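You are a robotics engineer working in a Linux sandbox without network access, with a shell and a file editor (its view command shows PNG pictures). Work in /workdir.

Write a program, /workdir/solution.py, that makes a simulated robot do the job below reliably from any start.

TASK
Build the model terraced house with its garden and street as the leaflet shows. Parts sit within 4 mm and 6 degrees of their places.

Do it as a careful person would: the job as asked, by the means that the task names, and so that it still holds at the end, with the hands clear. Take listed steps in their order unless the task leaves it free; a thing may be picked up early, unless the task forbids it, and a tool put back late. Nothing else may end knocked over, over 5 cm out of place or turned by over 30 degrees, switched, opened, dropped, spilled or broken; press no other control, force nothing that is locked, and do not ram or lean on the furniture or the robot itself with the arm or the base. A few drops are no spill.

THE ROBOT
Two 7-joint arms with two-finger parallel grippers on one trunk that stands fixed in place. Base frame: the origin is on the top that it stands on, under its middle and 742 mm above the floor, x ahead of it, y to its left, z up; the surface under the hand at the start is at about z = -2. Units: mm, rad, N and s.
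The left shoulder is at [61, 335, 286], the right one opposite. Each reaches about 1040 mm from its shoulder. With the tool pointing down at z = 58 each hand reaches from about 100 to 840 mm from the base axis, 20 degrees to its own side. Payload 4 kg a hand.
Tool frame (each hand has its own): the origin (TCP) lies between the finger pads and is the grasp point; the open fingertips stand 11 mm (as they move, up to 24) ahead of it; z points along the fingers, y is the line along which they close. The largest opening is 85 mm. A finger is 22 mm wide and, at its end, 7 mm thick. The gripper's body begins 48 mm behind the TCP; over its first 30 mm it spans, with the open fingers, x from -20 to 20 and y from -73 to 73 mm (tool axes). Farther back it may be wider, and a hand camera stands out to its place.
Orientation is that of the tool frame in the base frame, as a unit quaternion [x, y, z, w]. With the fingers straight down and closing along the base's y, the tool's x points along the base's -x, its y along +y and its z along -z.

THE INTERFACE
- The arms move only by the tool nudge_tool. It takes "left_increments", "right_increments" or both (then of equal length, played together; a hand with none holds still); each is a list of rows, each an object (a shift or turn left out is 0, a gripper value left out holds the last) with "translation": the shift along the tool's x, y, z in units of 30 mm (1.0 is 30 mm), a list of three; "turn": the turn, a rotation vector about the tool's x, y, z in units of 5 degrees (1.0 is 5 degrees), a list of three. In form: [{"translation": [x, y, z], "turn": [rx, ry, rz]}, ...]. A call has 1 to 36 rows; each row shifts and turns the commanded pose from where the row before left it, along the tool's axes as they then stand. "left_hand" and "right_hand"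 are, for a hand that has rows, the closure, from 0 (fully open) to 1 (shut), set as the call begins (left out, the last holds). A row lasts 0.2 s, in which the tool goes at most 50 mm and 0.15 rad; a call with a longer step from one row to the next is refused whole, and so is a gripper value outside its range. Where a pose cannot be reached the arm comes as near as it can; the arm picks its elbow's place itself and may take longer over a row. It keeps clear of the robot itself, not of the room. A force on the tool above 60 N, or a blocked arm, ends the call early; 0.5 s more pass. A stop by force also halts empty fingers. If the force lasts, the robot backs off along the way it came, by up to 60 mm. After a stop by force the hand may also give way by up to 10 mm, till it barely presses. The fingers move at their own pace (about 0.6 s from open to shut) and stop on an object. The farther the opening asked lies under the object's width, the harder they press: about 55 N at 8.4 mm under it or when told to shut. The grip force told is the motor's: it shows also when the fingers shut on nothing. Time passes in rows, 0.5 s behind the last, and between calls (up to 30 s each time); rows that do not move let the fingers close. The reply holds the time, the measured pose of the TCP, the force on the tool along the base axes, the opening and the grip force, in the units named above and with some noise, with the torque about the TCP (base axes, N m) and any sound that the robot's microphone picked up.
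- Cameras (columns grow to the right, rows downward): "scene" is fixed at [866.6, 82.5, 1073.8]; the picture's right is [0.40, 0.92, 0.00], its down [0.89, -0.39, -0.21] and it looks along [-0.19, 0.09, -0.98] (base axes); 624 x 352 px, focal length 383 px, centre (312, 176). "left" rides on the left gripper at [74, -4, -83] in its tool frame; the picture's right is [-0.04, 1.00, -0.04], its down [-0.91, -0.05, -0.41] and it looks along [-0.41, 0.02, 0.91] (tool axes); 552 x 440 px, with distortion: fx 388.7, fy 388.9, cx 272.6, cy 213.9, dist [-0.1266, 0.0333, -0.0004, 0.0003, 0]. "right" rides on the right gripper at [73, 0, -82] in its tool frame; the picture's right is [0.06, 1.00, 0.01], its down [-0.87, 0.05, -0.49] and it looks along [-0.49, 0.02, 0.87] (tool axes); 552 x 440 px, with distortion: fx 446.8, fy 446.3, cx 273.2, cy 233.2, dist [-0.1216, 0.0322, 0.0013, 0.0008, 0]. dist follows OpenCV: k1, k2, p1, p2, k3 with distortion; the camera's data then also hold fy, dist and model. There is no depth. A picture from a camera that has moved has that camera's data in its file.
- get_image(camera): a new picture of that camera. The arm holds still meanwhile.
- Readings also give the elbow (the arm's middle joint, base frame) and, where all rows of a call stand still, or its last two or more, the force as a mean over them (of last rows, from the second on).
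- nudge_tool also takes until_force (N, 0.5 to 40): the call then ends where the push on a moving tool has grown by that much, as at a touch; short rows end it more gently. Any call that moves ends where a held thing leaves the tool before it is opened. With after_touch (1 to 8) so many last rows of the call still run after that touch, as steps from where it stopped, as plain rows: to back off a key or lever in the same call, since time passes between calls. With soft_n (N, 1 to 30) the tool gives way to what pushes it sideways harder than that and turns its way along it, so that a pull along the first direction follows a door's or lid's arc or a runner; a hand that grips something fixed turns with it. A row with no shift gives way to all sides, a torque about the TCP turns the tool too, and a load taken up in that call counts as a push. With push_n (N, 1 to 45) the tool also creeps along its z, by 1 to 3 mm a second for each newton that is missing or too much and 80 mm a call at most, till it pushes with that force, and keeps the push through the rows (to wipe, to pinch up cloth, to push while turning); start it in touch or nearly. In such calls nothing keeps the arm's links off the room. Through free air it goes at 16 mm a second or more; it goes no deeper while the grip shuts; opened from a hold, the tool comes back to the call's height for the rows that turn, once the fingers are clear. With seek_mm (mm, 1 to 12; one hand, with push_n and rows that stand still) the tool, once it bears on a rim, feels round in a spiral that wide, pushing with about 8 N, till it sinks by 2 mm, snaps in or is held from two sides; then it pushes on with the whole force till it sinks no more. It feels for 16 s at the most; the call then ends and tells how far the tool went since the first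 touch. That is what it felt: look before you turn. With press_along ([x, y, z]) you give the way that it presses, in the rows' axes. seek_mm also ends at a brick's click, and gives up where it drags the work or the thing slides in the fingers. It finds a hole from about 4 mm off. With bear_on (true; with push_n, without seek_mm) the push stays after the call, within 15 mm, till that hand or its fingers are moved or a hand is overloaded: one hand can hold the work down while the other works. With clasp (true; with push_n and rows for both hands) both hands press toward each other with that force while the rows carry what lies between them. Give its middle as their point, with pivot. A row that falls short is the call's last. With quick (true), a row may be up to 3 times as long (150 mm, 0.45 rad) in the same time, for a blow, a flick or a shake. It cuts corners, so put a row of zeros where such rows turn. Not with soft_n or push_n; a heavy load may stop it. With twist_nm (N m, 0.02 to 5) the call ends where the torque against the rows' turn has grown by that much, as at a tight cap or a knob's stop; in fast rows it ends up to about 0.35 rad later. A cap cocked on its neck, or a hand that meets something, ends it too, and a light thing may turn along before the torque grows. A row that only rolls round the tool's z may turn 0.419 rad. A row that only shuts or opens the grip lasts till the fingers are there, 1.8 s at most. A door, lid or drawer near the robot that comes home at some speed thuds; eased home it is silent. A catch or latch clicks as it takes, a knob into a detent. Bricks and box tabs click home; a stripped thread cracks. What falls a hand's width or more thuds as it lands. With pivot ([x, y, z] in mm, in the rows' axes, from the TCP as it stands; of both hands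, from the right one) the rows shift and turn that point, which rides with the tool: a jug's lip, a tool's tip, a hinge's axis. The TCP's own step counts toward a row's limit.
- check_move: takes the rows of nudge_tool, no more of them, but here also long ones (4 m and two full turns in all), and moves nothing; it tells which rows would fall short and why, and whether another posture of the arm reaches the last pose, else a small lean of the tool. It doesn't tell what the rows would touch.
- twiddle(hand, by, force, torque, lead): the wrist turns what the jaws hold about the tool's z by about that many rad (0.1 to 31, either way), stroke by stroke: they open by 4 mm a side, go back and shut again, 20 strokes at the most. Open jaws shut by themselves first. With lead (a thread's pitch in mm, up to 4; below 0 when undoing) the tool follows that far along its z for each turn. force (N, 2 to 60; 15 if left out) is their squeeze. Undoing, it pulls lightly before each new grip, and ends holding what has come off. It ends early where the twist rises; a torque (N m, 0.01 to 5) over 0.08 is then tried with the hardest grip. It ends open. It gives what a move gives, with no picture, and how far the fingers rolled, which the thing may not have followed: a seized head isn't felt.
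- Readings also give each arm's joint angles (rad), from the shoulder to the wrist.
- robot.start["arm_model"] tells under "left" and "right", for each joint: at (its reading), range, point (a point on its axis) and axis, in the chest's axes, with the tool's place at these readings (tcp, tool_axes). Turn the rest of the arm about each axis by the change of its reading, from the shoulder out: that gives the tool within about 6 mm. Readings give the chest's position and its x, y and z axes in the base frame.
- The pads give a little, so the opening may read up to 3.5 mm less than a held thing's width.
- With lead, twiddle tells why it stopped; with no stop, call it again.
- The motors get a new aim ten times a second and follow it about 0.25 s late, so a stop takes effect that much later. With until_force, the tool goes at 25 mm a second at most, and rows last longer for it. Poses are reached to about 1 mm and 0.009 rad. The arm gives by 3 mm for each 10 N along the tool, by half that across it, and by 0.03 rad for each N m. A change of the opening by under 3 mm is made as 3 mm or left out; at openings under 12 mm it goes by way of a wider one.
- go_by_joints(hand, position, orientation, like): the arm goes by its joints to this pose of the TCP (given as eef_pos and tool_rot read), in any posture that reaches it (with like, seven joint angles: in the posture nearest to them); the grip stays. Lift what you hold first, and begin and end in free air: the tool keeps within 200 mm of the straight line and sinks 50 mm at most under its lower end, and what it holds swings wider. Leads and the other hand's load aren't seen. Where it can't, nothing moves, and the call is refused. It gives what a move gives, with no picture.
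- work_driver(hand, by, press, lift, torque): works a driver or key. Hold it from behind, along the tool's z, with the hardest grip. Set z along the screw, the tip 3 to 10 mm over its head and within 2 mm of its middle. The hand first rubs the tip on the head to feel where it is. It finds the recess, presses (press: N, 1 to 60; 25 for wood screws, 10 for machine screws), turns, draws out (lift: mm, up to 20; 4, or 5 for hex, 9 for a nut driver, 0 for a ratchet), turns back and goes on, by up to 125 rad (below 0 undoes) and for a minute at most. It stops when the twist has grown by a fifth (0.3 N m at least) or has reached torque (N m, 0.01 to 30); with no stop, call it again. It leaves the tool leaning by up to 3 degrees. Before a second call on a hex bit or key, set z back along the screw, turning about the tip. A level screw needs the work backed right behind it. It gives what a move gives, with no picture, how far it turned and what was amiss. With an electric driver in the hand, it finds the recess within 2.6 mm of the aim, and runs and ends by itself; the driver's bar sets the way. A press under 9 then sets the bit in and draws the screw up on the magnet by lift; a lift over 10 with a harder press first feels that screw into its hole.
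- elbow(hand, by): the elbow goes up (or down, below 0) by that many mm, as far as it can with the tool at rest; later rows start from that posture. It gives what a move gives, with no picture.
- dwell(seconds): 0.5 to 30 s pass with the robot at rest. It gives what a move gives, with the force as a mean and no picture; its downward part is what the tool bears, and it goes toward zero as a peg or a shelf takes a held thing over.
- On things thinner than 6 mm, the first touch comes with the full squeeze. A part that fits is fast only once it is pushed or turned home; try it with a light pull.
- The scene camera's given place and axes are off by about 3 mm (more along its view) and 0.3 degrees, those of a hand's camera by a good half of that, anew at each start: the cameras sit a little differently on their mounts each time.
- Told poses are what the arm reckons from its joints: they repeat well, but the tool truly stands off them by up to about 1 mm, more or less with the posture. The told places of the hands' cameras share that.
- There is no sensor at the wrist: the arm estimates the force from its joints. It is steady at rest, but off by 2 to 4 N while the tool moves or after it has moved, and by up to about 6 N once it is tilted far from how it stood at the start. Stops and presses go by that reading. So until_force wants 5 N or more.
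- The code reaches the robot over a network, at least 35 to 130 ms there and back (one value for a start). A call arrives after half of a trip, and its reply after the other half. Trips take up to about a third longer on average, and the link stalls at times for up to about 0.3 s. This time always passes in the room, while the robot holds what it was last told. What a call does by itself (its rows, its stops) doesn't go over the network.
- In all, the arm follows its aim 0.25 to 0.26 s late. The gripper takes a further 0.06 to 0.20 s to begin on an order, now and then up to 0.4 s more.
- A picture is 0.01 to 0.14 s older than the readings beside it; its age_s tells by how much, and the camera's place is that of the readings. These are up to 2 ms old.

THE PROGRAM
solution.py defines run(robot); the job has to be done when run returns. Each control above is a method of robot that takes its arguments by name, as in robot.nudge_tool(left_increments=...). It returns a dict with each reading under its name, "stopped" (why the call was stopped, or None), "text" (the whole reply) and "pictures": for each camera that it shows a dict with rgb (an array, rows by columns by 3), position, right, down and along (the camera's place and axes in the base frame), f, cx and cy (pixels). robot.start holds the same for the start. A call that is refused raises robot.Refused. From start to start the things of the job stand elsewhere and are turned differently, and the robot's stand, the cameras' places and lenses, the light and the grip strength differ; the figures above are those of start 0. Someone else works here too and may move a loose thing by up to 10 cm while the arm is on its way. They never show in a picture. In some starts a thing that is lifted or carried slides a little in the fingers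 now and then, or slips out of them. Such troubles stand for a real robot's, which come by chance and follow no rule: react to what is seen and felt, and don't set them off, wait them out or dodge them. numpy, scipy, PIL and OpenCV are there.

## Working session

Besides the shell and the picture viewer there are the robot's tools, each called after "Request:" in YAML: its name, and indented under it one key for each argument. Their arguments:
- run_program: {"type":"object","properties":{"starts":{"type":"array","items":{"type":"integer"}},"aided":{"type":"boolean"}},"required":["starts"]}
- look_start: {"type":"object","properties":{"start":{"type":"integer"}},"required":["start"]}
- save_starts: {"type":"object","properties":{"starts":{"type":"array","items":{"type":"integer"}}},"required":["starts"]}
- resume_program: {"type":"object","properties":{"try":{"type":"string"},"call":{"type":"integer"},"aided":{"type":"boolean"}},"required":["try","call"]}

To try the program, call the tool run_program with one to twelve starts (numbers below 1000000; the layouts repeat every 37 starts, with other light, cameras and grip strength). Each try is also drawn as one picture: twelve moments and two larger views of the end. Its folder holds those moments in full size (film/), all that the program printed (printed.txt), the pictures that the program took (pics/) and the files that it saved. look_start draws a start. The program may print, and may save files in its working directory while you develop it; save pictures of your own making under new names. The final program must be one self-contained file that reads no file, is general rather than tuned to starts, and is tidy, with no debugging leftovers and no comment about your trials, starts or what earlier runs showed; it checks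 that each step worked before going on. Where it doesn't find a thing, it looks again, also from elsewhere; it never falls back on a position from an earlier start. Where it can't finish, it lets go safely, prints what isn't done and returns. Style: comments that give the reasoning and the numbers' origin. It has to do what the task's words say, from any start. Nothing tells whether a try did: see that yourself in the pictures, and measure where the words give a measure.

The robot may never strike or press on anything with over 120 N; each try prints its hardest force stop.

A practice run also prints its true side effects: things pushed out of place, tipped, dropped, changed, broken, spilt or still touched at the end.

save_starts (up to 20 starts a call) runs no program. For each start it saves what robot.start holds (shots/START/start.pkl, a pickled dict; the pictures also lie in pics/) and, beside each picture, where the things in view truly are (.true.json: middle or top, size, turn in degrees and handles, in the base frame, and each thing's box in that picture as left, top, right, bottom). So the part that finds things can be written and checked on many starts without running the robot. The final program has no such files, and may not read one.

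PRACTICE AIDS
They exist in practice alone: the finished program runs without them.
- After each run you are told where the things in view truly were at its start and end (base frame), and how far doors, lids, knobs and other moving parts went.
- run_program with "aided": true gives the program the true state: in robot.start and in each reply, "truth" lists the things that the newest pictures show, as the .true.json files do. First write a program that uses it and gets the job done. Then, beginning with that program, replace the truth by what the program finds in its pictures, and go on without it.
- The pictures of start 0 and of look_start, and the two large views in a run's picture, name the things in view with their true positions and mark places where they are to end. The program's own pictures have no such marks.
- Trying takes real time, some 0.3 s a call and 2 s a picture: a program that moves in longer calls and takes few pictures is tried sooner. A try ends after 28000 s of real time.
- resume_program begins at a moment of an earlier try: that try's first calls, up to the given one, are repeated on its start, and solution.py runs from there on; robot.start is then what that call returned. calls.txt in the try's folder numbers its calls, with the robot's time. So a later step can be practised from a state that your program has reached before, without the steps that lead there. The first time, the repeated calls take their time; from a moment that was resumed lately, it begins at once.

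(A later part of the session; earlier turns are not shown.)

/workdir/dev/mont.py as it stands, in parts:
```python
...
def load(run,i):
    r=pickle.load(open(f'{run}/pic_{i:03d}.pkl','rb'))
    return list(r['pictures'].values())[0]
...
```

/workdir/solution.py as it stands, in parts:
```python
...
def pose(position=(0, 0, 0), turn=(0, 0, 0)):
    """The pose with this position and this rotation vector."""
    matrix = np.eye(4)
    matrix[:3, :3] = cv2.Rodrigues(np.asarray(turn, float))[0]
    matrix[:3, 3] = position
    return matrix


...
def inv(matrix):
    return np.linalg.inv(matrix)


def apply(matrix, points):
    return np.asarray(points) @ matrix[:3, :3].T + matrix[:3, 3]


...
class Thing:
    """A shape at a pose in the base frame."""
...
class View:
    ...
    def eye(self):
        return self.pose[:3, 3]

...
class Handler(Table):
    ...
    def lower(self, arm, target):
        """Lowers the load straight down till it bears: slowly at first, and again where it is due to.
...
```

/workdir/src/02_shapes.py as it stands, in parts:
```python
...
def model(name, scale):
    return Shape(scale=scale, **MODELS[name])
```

```bash
cd /workdir && python3 - <<'E'
from PIL import Image, ImageDraw
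import glob,os,json
d='runs/033_start36'
calls=[l.split() for l in open(d+'/calls.txt')]
g=[(int(c[0]),float(c[1])) for c in calls if c[3]=='get_image']
fs=sorted([f for f in glob.glob(d+'/pics/*.png') if not os.path.basename(f).startswith('000')],key=lambda f:int(os.path.basename(f).split('_')[0]))
print(len(g),len(fs))
sel=[(c,f) for c,f in zip(g,fs) if 85<=c[0]<=150]
for c,f in sel: print(c,f,json.load(open(f[:-3]+'json'))['position'])
sel=sel[:9]
M=Image.new('RGB',(552*3,440*3))
for k,(c,f) in enumerate(sel):
    im=Image.open(f).convert('RGB'); ImageDraw.Draw(im).text((5,5),f'{c} {os.path.basename(f)}',fill='yellow')
    M.paste(im,((k%3)*552,(k//3)*440))
M.save('tmp/m36b.png')
E
grep -n "def take" -A62 solution.py; grep -n "def move" -A32 solution.py; grep -n "def go(" -A14 solution.py
```

```text
207 207
(91, 147.9) runs/033_start36/pics/109_right.png [398.3, -311.4, 291.5]
(96, 154.4) runs/033_start36/pics/115_right.png [393.6, -367.9, 209.6]
(109, 181.9) runs/033_start36/pics/131_left.png [598.4, 41.5, 430.8]
(113, 185.4) runs/033_start36/pics/135_left.png [522.3, 146.0, 429.1]
(117, 188.9) runs/033_start36/pics/139_left.png [399.8, 106.3, 430.7]
(121, 192.5) runs/033_start36/pics/144_left.png [398.8, -23.0, 430.3]
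(125, 195.9) runs/033_start36/pics/148_left.png [522.4, -62.5, 430.1]
(131, 214.1) runs/033_start36/pics/155_right.png [436.3, -3.8, 304.8]
(135, 217.2) runs/033_start36/pics/159_right.png [505.7, -2.8, 335.2]
(139, 220.5) runs/033_start36/pics/163_right.png [456.9, 61.4, 337.1]
(143, 223.8) runs/033_start36/pics/168_right.png [381.8, 36.6, 336.5]
(147, 227.0) runs/033_start36/pics/172_right.png [379.8, -43.1, 336.3]
635:    def take(self, step):
636-        self.taken += step
637-        step = step * self.spread
638-        change = self.axes @ pose(step[:3], step[3:6]) @ np.diag([*[1 + step[6]] * 3, 1]) @ inv(self.axes)
639-        self.change = change @ self.change
640-        for member in self.members:
641-            member.pose = member.pose @ change if self.own else change @ member.pose
642-
643-
644-def fit(things, views, plays, others=(), reaches=(5, 4, 3, 2, 2, 1.5, 1.5), focus=None):
645-    """Moves things and views, within their plays, till the things' edges lie on the pictures'.
646-
647-    Robust least squares, with the search for edges narrowed round by round. Edges far from
648-    `focus` count less, so that what is measured there does not hang on distant features.
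649-    """
650-    for reach in reaches:
651-        rows, misses, weights = [], [], []
652-        for view, thing in itertools.product(views, things):
653-            points, steps = view.outline(thing, [*things, *others])
654-            if len(points) < 4:
655-                continue
656-            pixels, normals, lengths = view.edge_lines(points, steps)
657-            miss, contrast = view.nearest_edges(pixels, normals, reach)
658-            slant = -((pixels - view.centre) * normals).sum(1) / view.f
659-            gradients = rotate(view.pose, np.column_stack([normals, slant])) * view.f
660-            gradients /= view.project(points)[1][:, None]
661-            rows.append(np.hstack([play.rates(thing, points, gradients) - play.rates(view, points, gradients)
662-                                   for play in plays]))
663-            misses.append(miss)
664-            # One reading for each 4 px of edge, good to half a pixel where the contrast is fair.
665-            weight = np.minimum(lengths / 4, 1) * contrast ** 2 / (contrast ** 2 + 15 ** 2) / 0.5 ** 2
666-            if focus is not None:
667-                weight /= 1 + (length(points[:, None] - focus).min(1) / 45) ** 2
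668-            weights.append(weight)
669-        if not rows:
670-            return
671-        rows, misses, weights = np.vstack(rows), np.concatenate(misses), np.concatenate(weights)
672-        taken, step = np.concatenate([play.taken for play in plays]), np.zeros(rows.shape[1])
673-        for _ in range(4):
674-            trust = weights / (1 + ((misses - rows @ step) / (0.4 * reach)) ** 2) ** 2
675-            step = np.linalg.solve(rows.T @ (rows * trust[:, None]) + np.eye(len(step)),
676-                                   rows.T @ (trust * misses) - taken)
677-        for play, part in zip(plays, step.reshape(-1, 7)):
678-            play.take(part)
679-
680-
681-# ---------------------------------------------------------------------------------------------
682-# Searching: many poses of a shape are compared with the pictures at once
683-# ---------------------------------------------------------------------------------------------
684-
685-def tally(shape, trials, view, blur, edges, spots, stress=np.float32(1)):
686-    """For each trial pose: the sums of edge agreement, edge weight, colour likeness and colour weight
687-    over those of the given edge samples and spots that face the camera and fall in the picture."""
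688-    local = (inv(view.pose)[:3].astype(np.float32) @ trials.astype(np.float32)).transpose(1, 0, 2)
689-    eyes = np.column_stack([-np.einsum("inj,in->nj", local[..., :3], local[..., 3]),
690-                            (local[..., 0] ** 2).sum(0)])
691-    local = np.ascontiguousarray(local)
692-
693-    def columns(vectors, last):
694-        return np.vstack([vectors.T, np.ones(len(vectors)) * last]).astype(np.float32)
695-
696-    def facing(points, normals):
697-        return eyes @ columns(normals, -(points * normals).sum(1))
--
1839:    def take(self, arm, part, stance):
1840-        """Grips a part that stands or lies free, and lifts it clear of the ground."""
1841-        self.part, self.last_grip = part, inv(stance.hold)
1842-        inside = fingertip(stance.opening) - apply(stance.hold, part.shape.corners)[:, 2].min()
1843-        # The ground gives the part's height; but seen from low down, an error in that would pass for a long shift.
1844-        doubt = max(1.3 - 2 * unit(apply(stance.tool, CAMERA) - part.middle)[2], 0)
1845-        play = Play([], pose(part.middle), (1.3, 1.3, doubt), (0, 0, 1))
1846-        self.grip(arm, part, stance, self.sight(arm, part, stance, min(inside, 45) + 20, play))
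1847-        unstuck = raised(arm.pose, 6)
1848-        self.move(arm, line(arm.pose, unstuck, 2) + line(unstuck, raised(arm.pose, self.LIFT), 6))
1849-
1850-    def let_go(self, arm, opening):
1851-        """Opens the fingers and draws them off the part."""
1852-        part = arm.unload()
1853-        self.set_width(arm, opening)
1854-        self.move(arm, line(arm.pose, backed(arm.pose, 45), 10))
1855-        return part
1856-
1857-    def lower(self, arm, target):
1858-        """Lowers the load straight down till it bears: slowly at first, and again where it is due to.
1859-        Returns how far above the target it then is."""
1860-        start, goal = arm.pose, target @ inv(arm.hold)
1861-        drop = start[2, 3] - goal[2, 3]
1862-        depths = [0.0]
1863-        while depths[-1] < drop + self.OVERSHOOT:
1864-            depths.append(depths[-1] + (3.5 if 7 < depths[-1] < drop - 12 else 1.2))
1865-        for first in range(1, len(depths), 12):          # each call steers back onto the line
1866-            stretch = [raised(start, -depth) for depth in depths[first:first + 12]]
1867-            # A touch just as a call ends shows only in the height.
1868-            if self.move(arm, stretch, until_force=6) or arm.pose[2, 3] > stretch[-1][2, 3] + 1.5:
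1869-                break
1870-        return arm.pose[2, 3] - goal[2, 3]
1871-
1872-    def stages(self, part, attitude, shunned=0):
1873-        """Poses for a part in this attitude, at various headings, on free spots of the mat: within easy reach,
1874-        and away from a point to be shunned."""
1875-        span = 2 * np.pi if part.at(attitude).fallen else period(part.name) or 0.1
1876-        ways = poses(np.zeros(3), np.outer(np.arange(0, span, np.pi / 4), Z)) @ spun(part.shape, attitude, 0, 1)
1877-        ways = sorted(pose(-self.plot.pose[:3, 3]) @ self.plot.pose @ ways, key=lambda way: round(way[0, 2], 1))
1878-        spots = apply(self.mat.pose, lattice(*(self.mat.shape.high[:2] - 45), 20))
1879-        taken = np.vstack([apply(other.pose, other.shape.cage[::3]) for other in self.obstacles(part)])
1880-        taken = KDTree(taken[taken[:, 2] > self.mat.pose[2, 3] + 3, :2])
1881-        spots = spots[self.past_rim(spots, self.plot) > 0]
1882-        stages = poses(spots, np.zeros(3))[:, None] @ ways
1883-        outline = stages[..., None, :2, :] @ np.insert(part.shape.cage[::8], 3, 1, axis=1)[..., None]
1884-        room = taken.query(outline[..., 0])[0].min(-1)
1885-        stretch = np.min([length(spots - arm.shoulder) for arm in self.arms], axis=0)
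1886-        cost = stretch / 4 + length(spots - self.plot.middle) / 8 - 1.5 * np.minimum(room.max(1), 70)
1887-        cost[(room.max(1) < 15) | (length(spots - shunned) < 130)] = np.inf
1888-        for _ in range(6):
1889-            best = cost.argmin()
1890-            if np.isfinite(cost[best]):
1891-                yield from (stage for stage in stages[best, room[best] >= 15] if self.free(part.at(stage), part))
1892-            cost[length(spots - spots[best]) < 60] = np.inf
1893-
1894-    def put_aside(self, arm):
1895-        """Stands or lays the load on a free spot or, failing that, puts it back where it was."""
1896-        part, opening = arm.load, min(arm.width + 10, WIDEST)
1897-        stages = [*self.stages(part, np.eye(4)), *(self.stages(part, arm.source) if part.at(arm.source).fallen else ())]
1898-        for spot in [stage @ way for stage in stages for way in symmetries(part.name)] + [arm.source]:
1899-            tool = spot @ inv(arm.hold)
1900-            if arm.hand(raised(tool, 3), opening).gap(self.obstacles(), 1) >= 1 and self.travel(arm, raised(tool, 20)):
1901-                self.lower(arm, spot)
1053:    def move(self, arm, path, **options):
1054-        """Takes the tool through the poses, a row each. Returns why it stopped early, or None."""
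1055-        steps = [inv(a) @ b for a, b in zip([arm.pose, *path], path)]
1056-        rows = [{"translation": (step[:3, 3] / 30).tolist(),
1057-                 "turn": (turn_between(np.eye(4), step) / (5 * DEG)).tolist()} for step in steps]
1058-        for first in range(0, len(rows), 36):
1059-            stopped = self.note(self.robot.nudge_tool(**{arm.side + "_increments": rows[first:first + 36]}, **options))
1060-            if arm.load and (arm.width < arm.asked + 1.5 or "left the tool" in (stopped or "")):
1061-                raise Mishap(f"the {arm.unload().name} has slipped out")
1062-            if stopped:
1063-                return stopped
1064-        return None
1065-
1066-    def settle(self, arm, goal):
1067-        """Takes the tool to a pose nearby as exactly as it goes, which is to about half a millimetre. On each
1068-        base axis the arm saves up steps of under 1 mm or half a degree, so it goes by a pose aside on all."""
1069-        if not near(arm.pose, goal, 3, 2):
1070-            self.move(arm, line(arm.pose, goal, 5) + [goal], until_force=8)
1071-        for _ in range(4):
1072-            turn = turn_between(arm.pose, goal)
1073-            askew, off = np.abs(turn).max() > 0.3 * DEG, length((arm.pose - goal)[:3, 3] * (1, 1, 0.4)) > 0.55
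1074-            if not (askew or off) or not near(arm.pose, goal, 3, 2):
1075-                return
1076-            end = about(goal, -turn * (not askew))
1077-            aside = pose((2.3, 2.3, 2.3)) @ about(end, np.full(3, 1.1 * DEG * askew))
1078-            self.move(arm, [aside, aside, end, end, end])
1079-
1080-    def set_width(self, arm, width):
1081-        arm.asked = float(np.clip(width, 0, WIDEST))
1082-        self.move(arm, [arm.pose], **{arm.side + "_hand": 1 - arm.asked / WIDEST})
1083-
1084-    def room(self, arm, tool, joints):
1085-        """The narrowest gap, up to ROOM, between an arm, with its load, and the things and the other arm."""
1176:    def go(self, arm, goal):
1177-        """Takes the tool to a pose; where there is no way, first the other arm goes to rest, then this one."""
1178-        if not (self.travel(arm, goal) or self.park(self.other(arm)) and self.travel(arm, goal)
1179-                or self.park(arm) and self.travel(arm, goal)):
1180-            raise Mishap(f"there is no clear way for the {arm.side} arm")
1181-
1182-    def look_down(self, arm, target, height):
1183-        """A view of a point from above; the camera leans from the robot's side where it has to."""
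1184-        outward = unit((target - arm.shoulder) * (1, 1, 0))
1185-        for _ in range(2):
1186-            for back, higher in itertools.product((0, 50, 100, 160, 230), (0, 60, 120)):
1187-                eye = target + (height + higher) * Z - back * outward
1188-                if self.travel(arm, arm.looking(eye, target, X + outward * back / 50)):
1189-                    self.move(arm, [arm.pose])
1190-                    return self.picture(arm)
```

View /workdir/tmp/m36b.png

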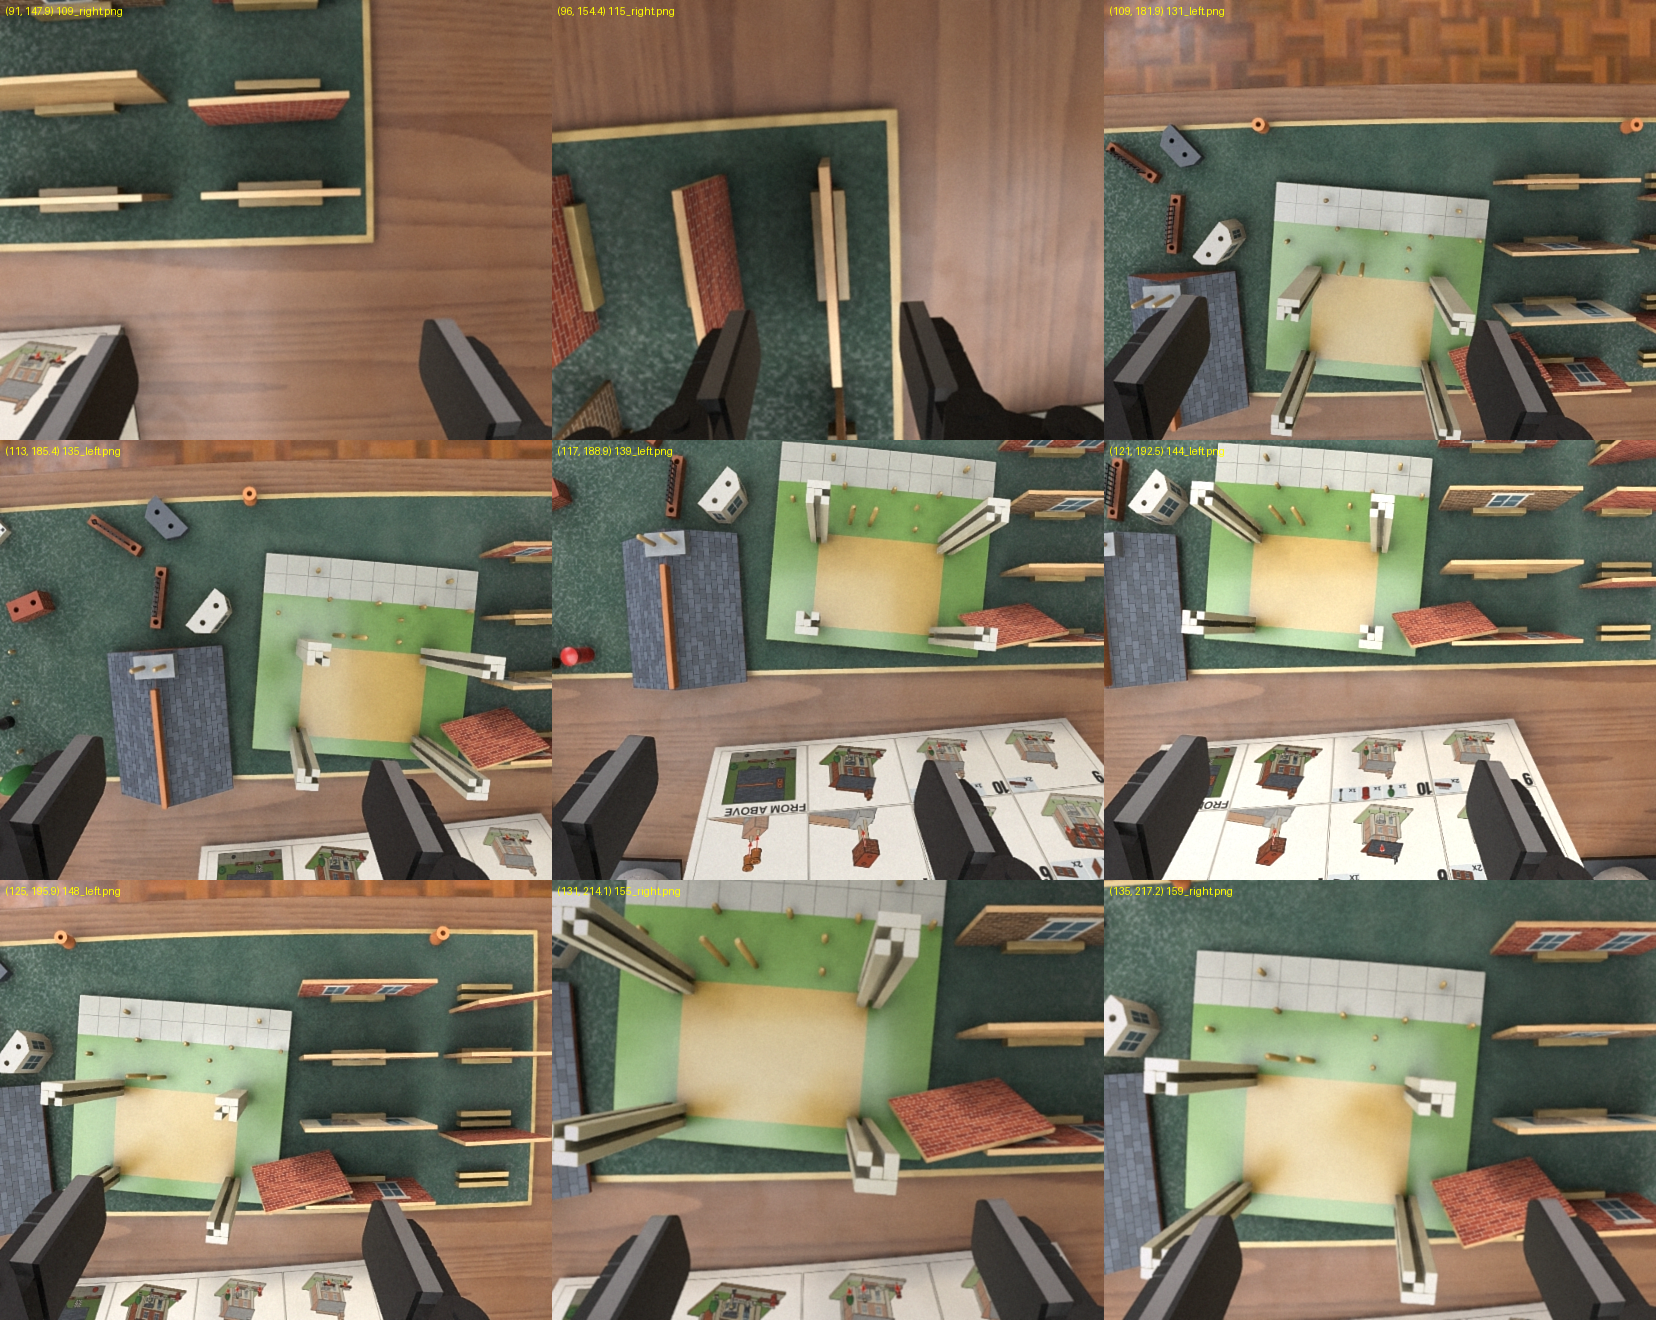

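```bash
cd /workdir && python3 - <<'E'
import numpy as np, solution as S, glob, os
from PIL import Image
T={34:[('plot',511,32,74,89),('door wall',521,31,47,89),('window wall',521,32,112,89),('bay window',538,59,38,89),('bay roof',539,59,66,89),('roof',473,32,181,89),('stack',471,-35,203,-91),('pot',461,-34,224,0),('pot',482,-35,224,0),('path',546,-3,20,-91),('railing',575,50,31,89),('railing',573,-53,31,-91),('lamp',606,90,55,0),('pillar box',604,-54,34,0),('tree',559,131,50,0)],
35:[('plot',549,78,69,101),('door wall',559,80,42,101),('window wall',560,80,107,101),('bay window',569,109,33,102),('bay roof',570,109,61,102),('roof',511,69,176,101),('stack',523,4,197,-79),('pot',535,7,219,0),('pot',513,2,219,0),('path',591,52,15,101),('railing',628,9,26,-79),('railing',607,110,26,101),('lamp',628,156,50,0),('pillar box',658,14,29,0),('tree',573,186,45,0)],
36:[('plot',488,42,72,85),('door wall',498,42,45,85),('bay window',516,67,36,85),('bay roof',516,66,64,85),('roof',450,44,179,85),('stack',444,-21,200,86),('pot',455,-23,222,0),('pot',433,-21,222,0),('path',520,6,18,85),('railing',544,-46,28,-95),('railing',553,57,28,-95),('lamp',586,95,53,0),('pillar box',575,-50,32,0),('tree',540,139,48,0)]}
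import inspect
print([n for n in dir(S) if 'shape' in n.lower()])
def shp(n):
    for c in ('SHAPES',):
        if hasattr(S,c): return getattr(S,c)[n]
    for c in ('shapes',):
        if hasattr(S,c): return getattr(S,c)()[n]
    return S.Thing(n,np.eye(4)).shape
mid=lambda n:(shp(n).low+shp(n).high)/2
roof=[p for p in S.LEAFLET if p.name=='roof'][0]
exp=[(p.name,S.apply(S.pose(np.array(p.position)+(np.array(roof.position) if p.host=='roof' else 0),p.heading*S.Z),mid(p.name))-mid('plot')) for p in S.LEAFLET]
for k,t in T.items():
    P=S.pose(t[0][1:4],t[0][4]*S.DEG*S.Z)
    loc=[(n,S.apply(S.inv(P),np.array(r[:3],float)),r[3]) for n,*r in t[1:]]
    e=[min((x for m,x in exp if m==n),key=lambda x:np.linalg.norm(x*.96-l)) for n,l,_ in loc]
    L=np.array([l for _,l,_ in loc]);E=np.array(e);s=(L*E).sum()/(E*E).sum()
    print(k,'scale %.3f'%s,'; '.join(f"{n} {np.linalg.norm(l-s*x):.1f}" for (n,l,a),x in zip(loc,e)))
M=Image.new('RGB',(400*5,320*3))
for r,k in enumerate(T):
    fs=sorted(glob.glob(f'runs/033_start{k}/pics/*.png'),key=lambda f:int(os.path.basename(f).split('_')[0]))[-5:]
    for c,f in enumerate(fs): M.paste(Image.open(f).convert('RGB').crop((76,40,476,360)),(c*400,r*320))
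M.save('tmp/m_end.png')
E
md5sum solution.py runs/033_start3?/solution.py; grep -n "open(\|pickle\|np.load\|imread\|imwrite\|truth\|time.sleep" solution.py
```

```text
['Shape', 'hand_shape', 'pads_shape']
fa6652d9fc5243f48557d4fbb820df46  solution.py
fa6652d9fc5243f48557d4fbb820df46  runs/033_start34/solution.py
fa6652d9fc5243f48557d4fbb820df46  runs/033_start35/solution.py
fa6652d9fc5243f48557d4fbb820df46  runs/033_start36/solution.pyTraceback (most recent call last):
  File "<stdin>", line 16, in <module>
  File "<stdin>", line 14, in <lambda>
  File "<stdin>", line 13, in shp
TypeError: Thing.__init__() missing 1 required positional argument: 'where'
```

View /workdir/tmp/m_end.png

```text
The path /workdir/tmp/m_end.png does not exist. Please provide a valid path.
```

```bash
cd /workdir && grep -n "^class Thing" -A14 solution.py; grep -n "Thing(" solution.py | head -8; grep -n "^def .*name" solution.py
```

```text
260:class Thing:
261-    """A shape at a pose in the base frame."""
262-
263-    def __init__(self, name, shape, where):
264-        self.name, self.shape, self.pose = name, shape, where
265-        self.merit = 0.0                                 # how well it matched the pictures
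266-
267-    @property
268-    def middle(self):
269-        return apply(self.pose, self.shape.middle)
270-
271-    @property
272-    def corners(self):
273-        return apply(self.pose, self.shape.corners)
274-
280:        return Thing(self.name, self.shape, where)
979:        return Thing("hand", hand_shape(round(self.width if width is None else width)),
986:        links = [Thing("link", link, pointing(a, b - a, Y)) for link, a, b in zip(self.links, ends, ends[1:])]
1007:        pads, view.hands, view.pose = Thing("pads", pads_shape(self.width), self.pose), [], self.pose @ self.mount
1262:        found = [Thing(name, shape, where) for where in trials]
1306:        self.things.append(Thing("table", Shape([(box(900, 900, (-30, 0)), "wood")], pitch=100), leaflet.pose.copy()))
1365:            found += [Thing(name, shape, where) for where in
1400:            ways = [Thing(name, model(name, self.scale), wall.pose @ pose(turn=turn * Z))
452:def period(name):
458:def model(name, scale):
1224:def kind(name):
1228:def usual_match(name):
1237:def fallen_attitudes(name):
1628:def grips(name, scale):
1659:def symmetries(name):
```

```bash
cd /workdir && python3 - <<'E'
import numpy as np, solution as S, glob, os
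from PIL import Image
T={34:[('plot',511,32,74,89),('door wall',521,31,47,89),('window wall',521,32,112,89),('bay window',538,59,38,89),('bay roof',539,59,66,89),('roof',473,32,181,89),('stack',471,-35,203,-91),('pot',461,-34,224,0),('pot',482,-35,224,0),('path',546,-3,20,-91),('railing',575,50,31,89),('railing',573,-53,31,-91),('lamp',606,90,55,0),('pillar box',604,-54,34,0),('tree',559,131,50,0)],
35:[('plot',549,78,69,101),('door wall',559,80,42,101),('window wall',560,80,107,101),('bay window',569,109,33,102),('bay roof',570,109,61,102),('roof',511,69,176,101),('stack',523,4,197,-79),('pot',535,7,219,0),('pot',513,2,219,0),('path',591,52,15,101),('railing',628,9,26,-79),('railing',607,110,26,101),('lamp',628,156,50,0),('pillar box',658,14,29,0),('tree',573,186,45,0)],
36:[('plot',488,42,72,85),('door wall',498,42,45,85),('bay window',516,67,36,85),('bay roof',516,66,64,85),('roof',450,44,179,85),('stack',444,-21,200,86),('pot',455,-23,222,0),('pot',433,-21,222,0),('path',520,6,18,85),('railing',544,-46,28,-95),('railing',553,57,28,-95),('lamp',586,95,53,0),('pillar box',575,-50,32,0),('tree',540,139,48,0)]}
mid=lambda n:(S.model(n,1.0).low+S.model(n,1.0).high)/2
roof=[p for p in S.LEAFLET if p.name=='roof'][0]
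exp=[(p.name,S.apply(S.pose(np.array(p.position)+(np.array(roof.position) if p.host=='roof' else 0),p.heading*S.Z),mid(p.name))-mid('plot')) for p in S.LEAFLET]
for k,t in T.items():
    P=S.pose(t[0][1:4],t[0][4]*S.DEG*S.Z)
    loc=[(n,S.apply(S.inv(P),np.array(r[:3],float)),r[3]) for n,*r in t[1:]]
    e=[min((x for m,x in exp if m==n),key=lambda x:np.linalg.norm(x*.96-l)) for n,l,_ in loc]
    L=np.array([l for _,l,_ in loc]);E=np.array(e);s=(L*E).sum()/(E*E).sum()
    print(k,'scale %.3f'%s,'; '.join(f"{n} {np.linalg.norm(l-s*x):.1f}" for (n,l,a),x in zip(loc,e)))
M=Image.new('RGB',(400*5,400*3))
for r,k in enumerate(T):
    fs=sorted(glob.glob(f'runs/033_start{k}/pics/*.png'),key=lambda f:int(os.path.basename(f).split('_')[0]))[-5:]
    for c,f in enumerate(fs): M.paste(Image.open(f).convert('RGB').crop((76,0,476,400)),(c*400,r*400))
M.save('tmp/m_end.png')
E
```

```text
34 scale 0.992 door wall 0.8; window wall 0.6; bay window 1.5; bay roof 1.4; roof 1.8; stack 1.2; pot 1.9; pot 1.1; path 0.7; railing 0.8; railing 0.7; lamp 2.0; pillar box 0.3; tree 2.2
35 scale 0.991 door wall 0.3; window wall 1.4; bay window 0.5; bay roof 0.5; roof 1.7; stack 0.3; pot 1.6; pot 1.0; path 0.7; railing 1.1; railing 0.7; lamp 0.7; pillar box 0.9; tree 0.8
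36 scale 0.990 door wall 0.9; bay window 0.9; bay roof 0.6; roof 2.1; stack 1.4; pot 1.7; pot 1.4; path 0.9; railing 0.8; railing 1.1; lamp 0.1; pillar box 0.7; tree 1.3
```

View /workdir/tmp/m_end.png

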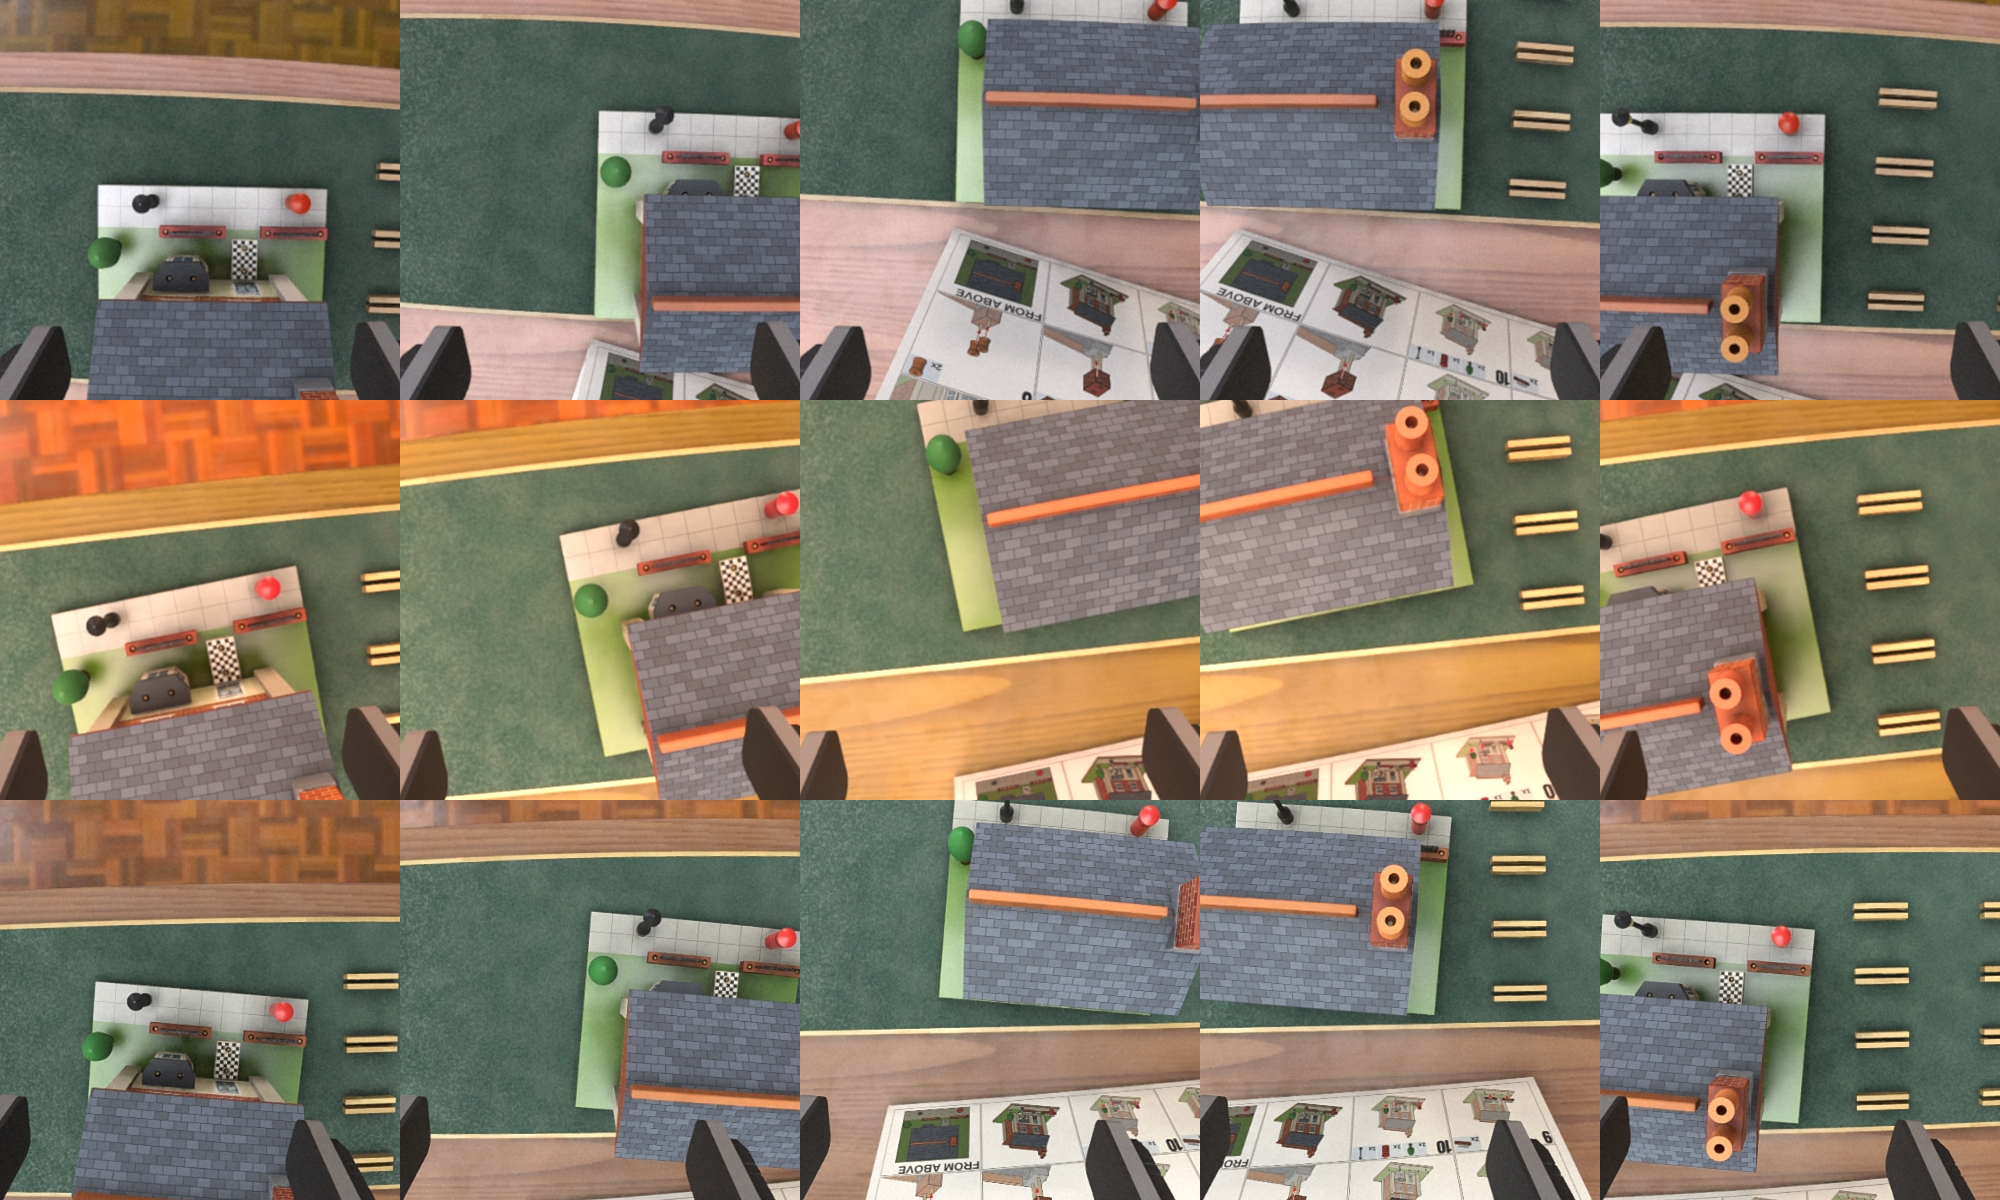

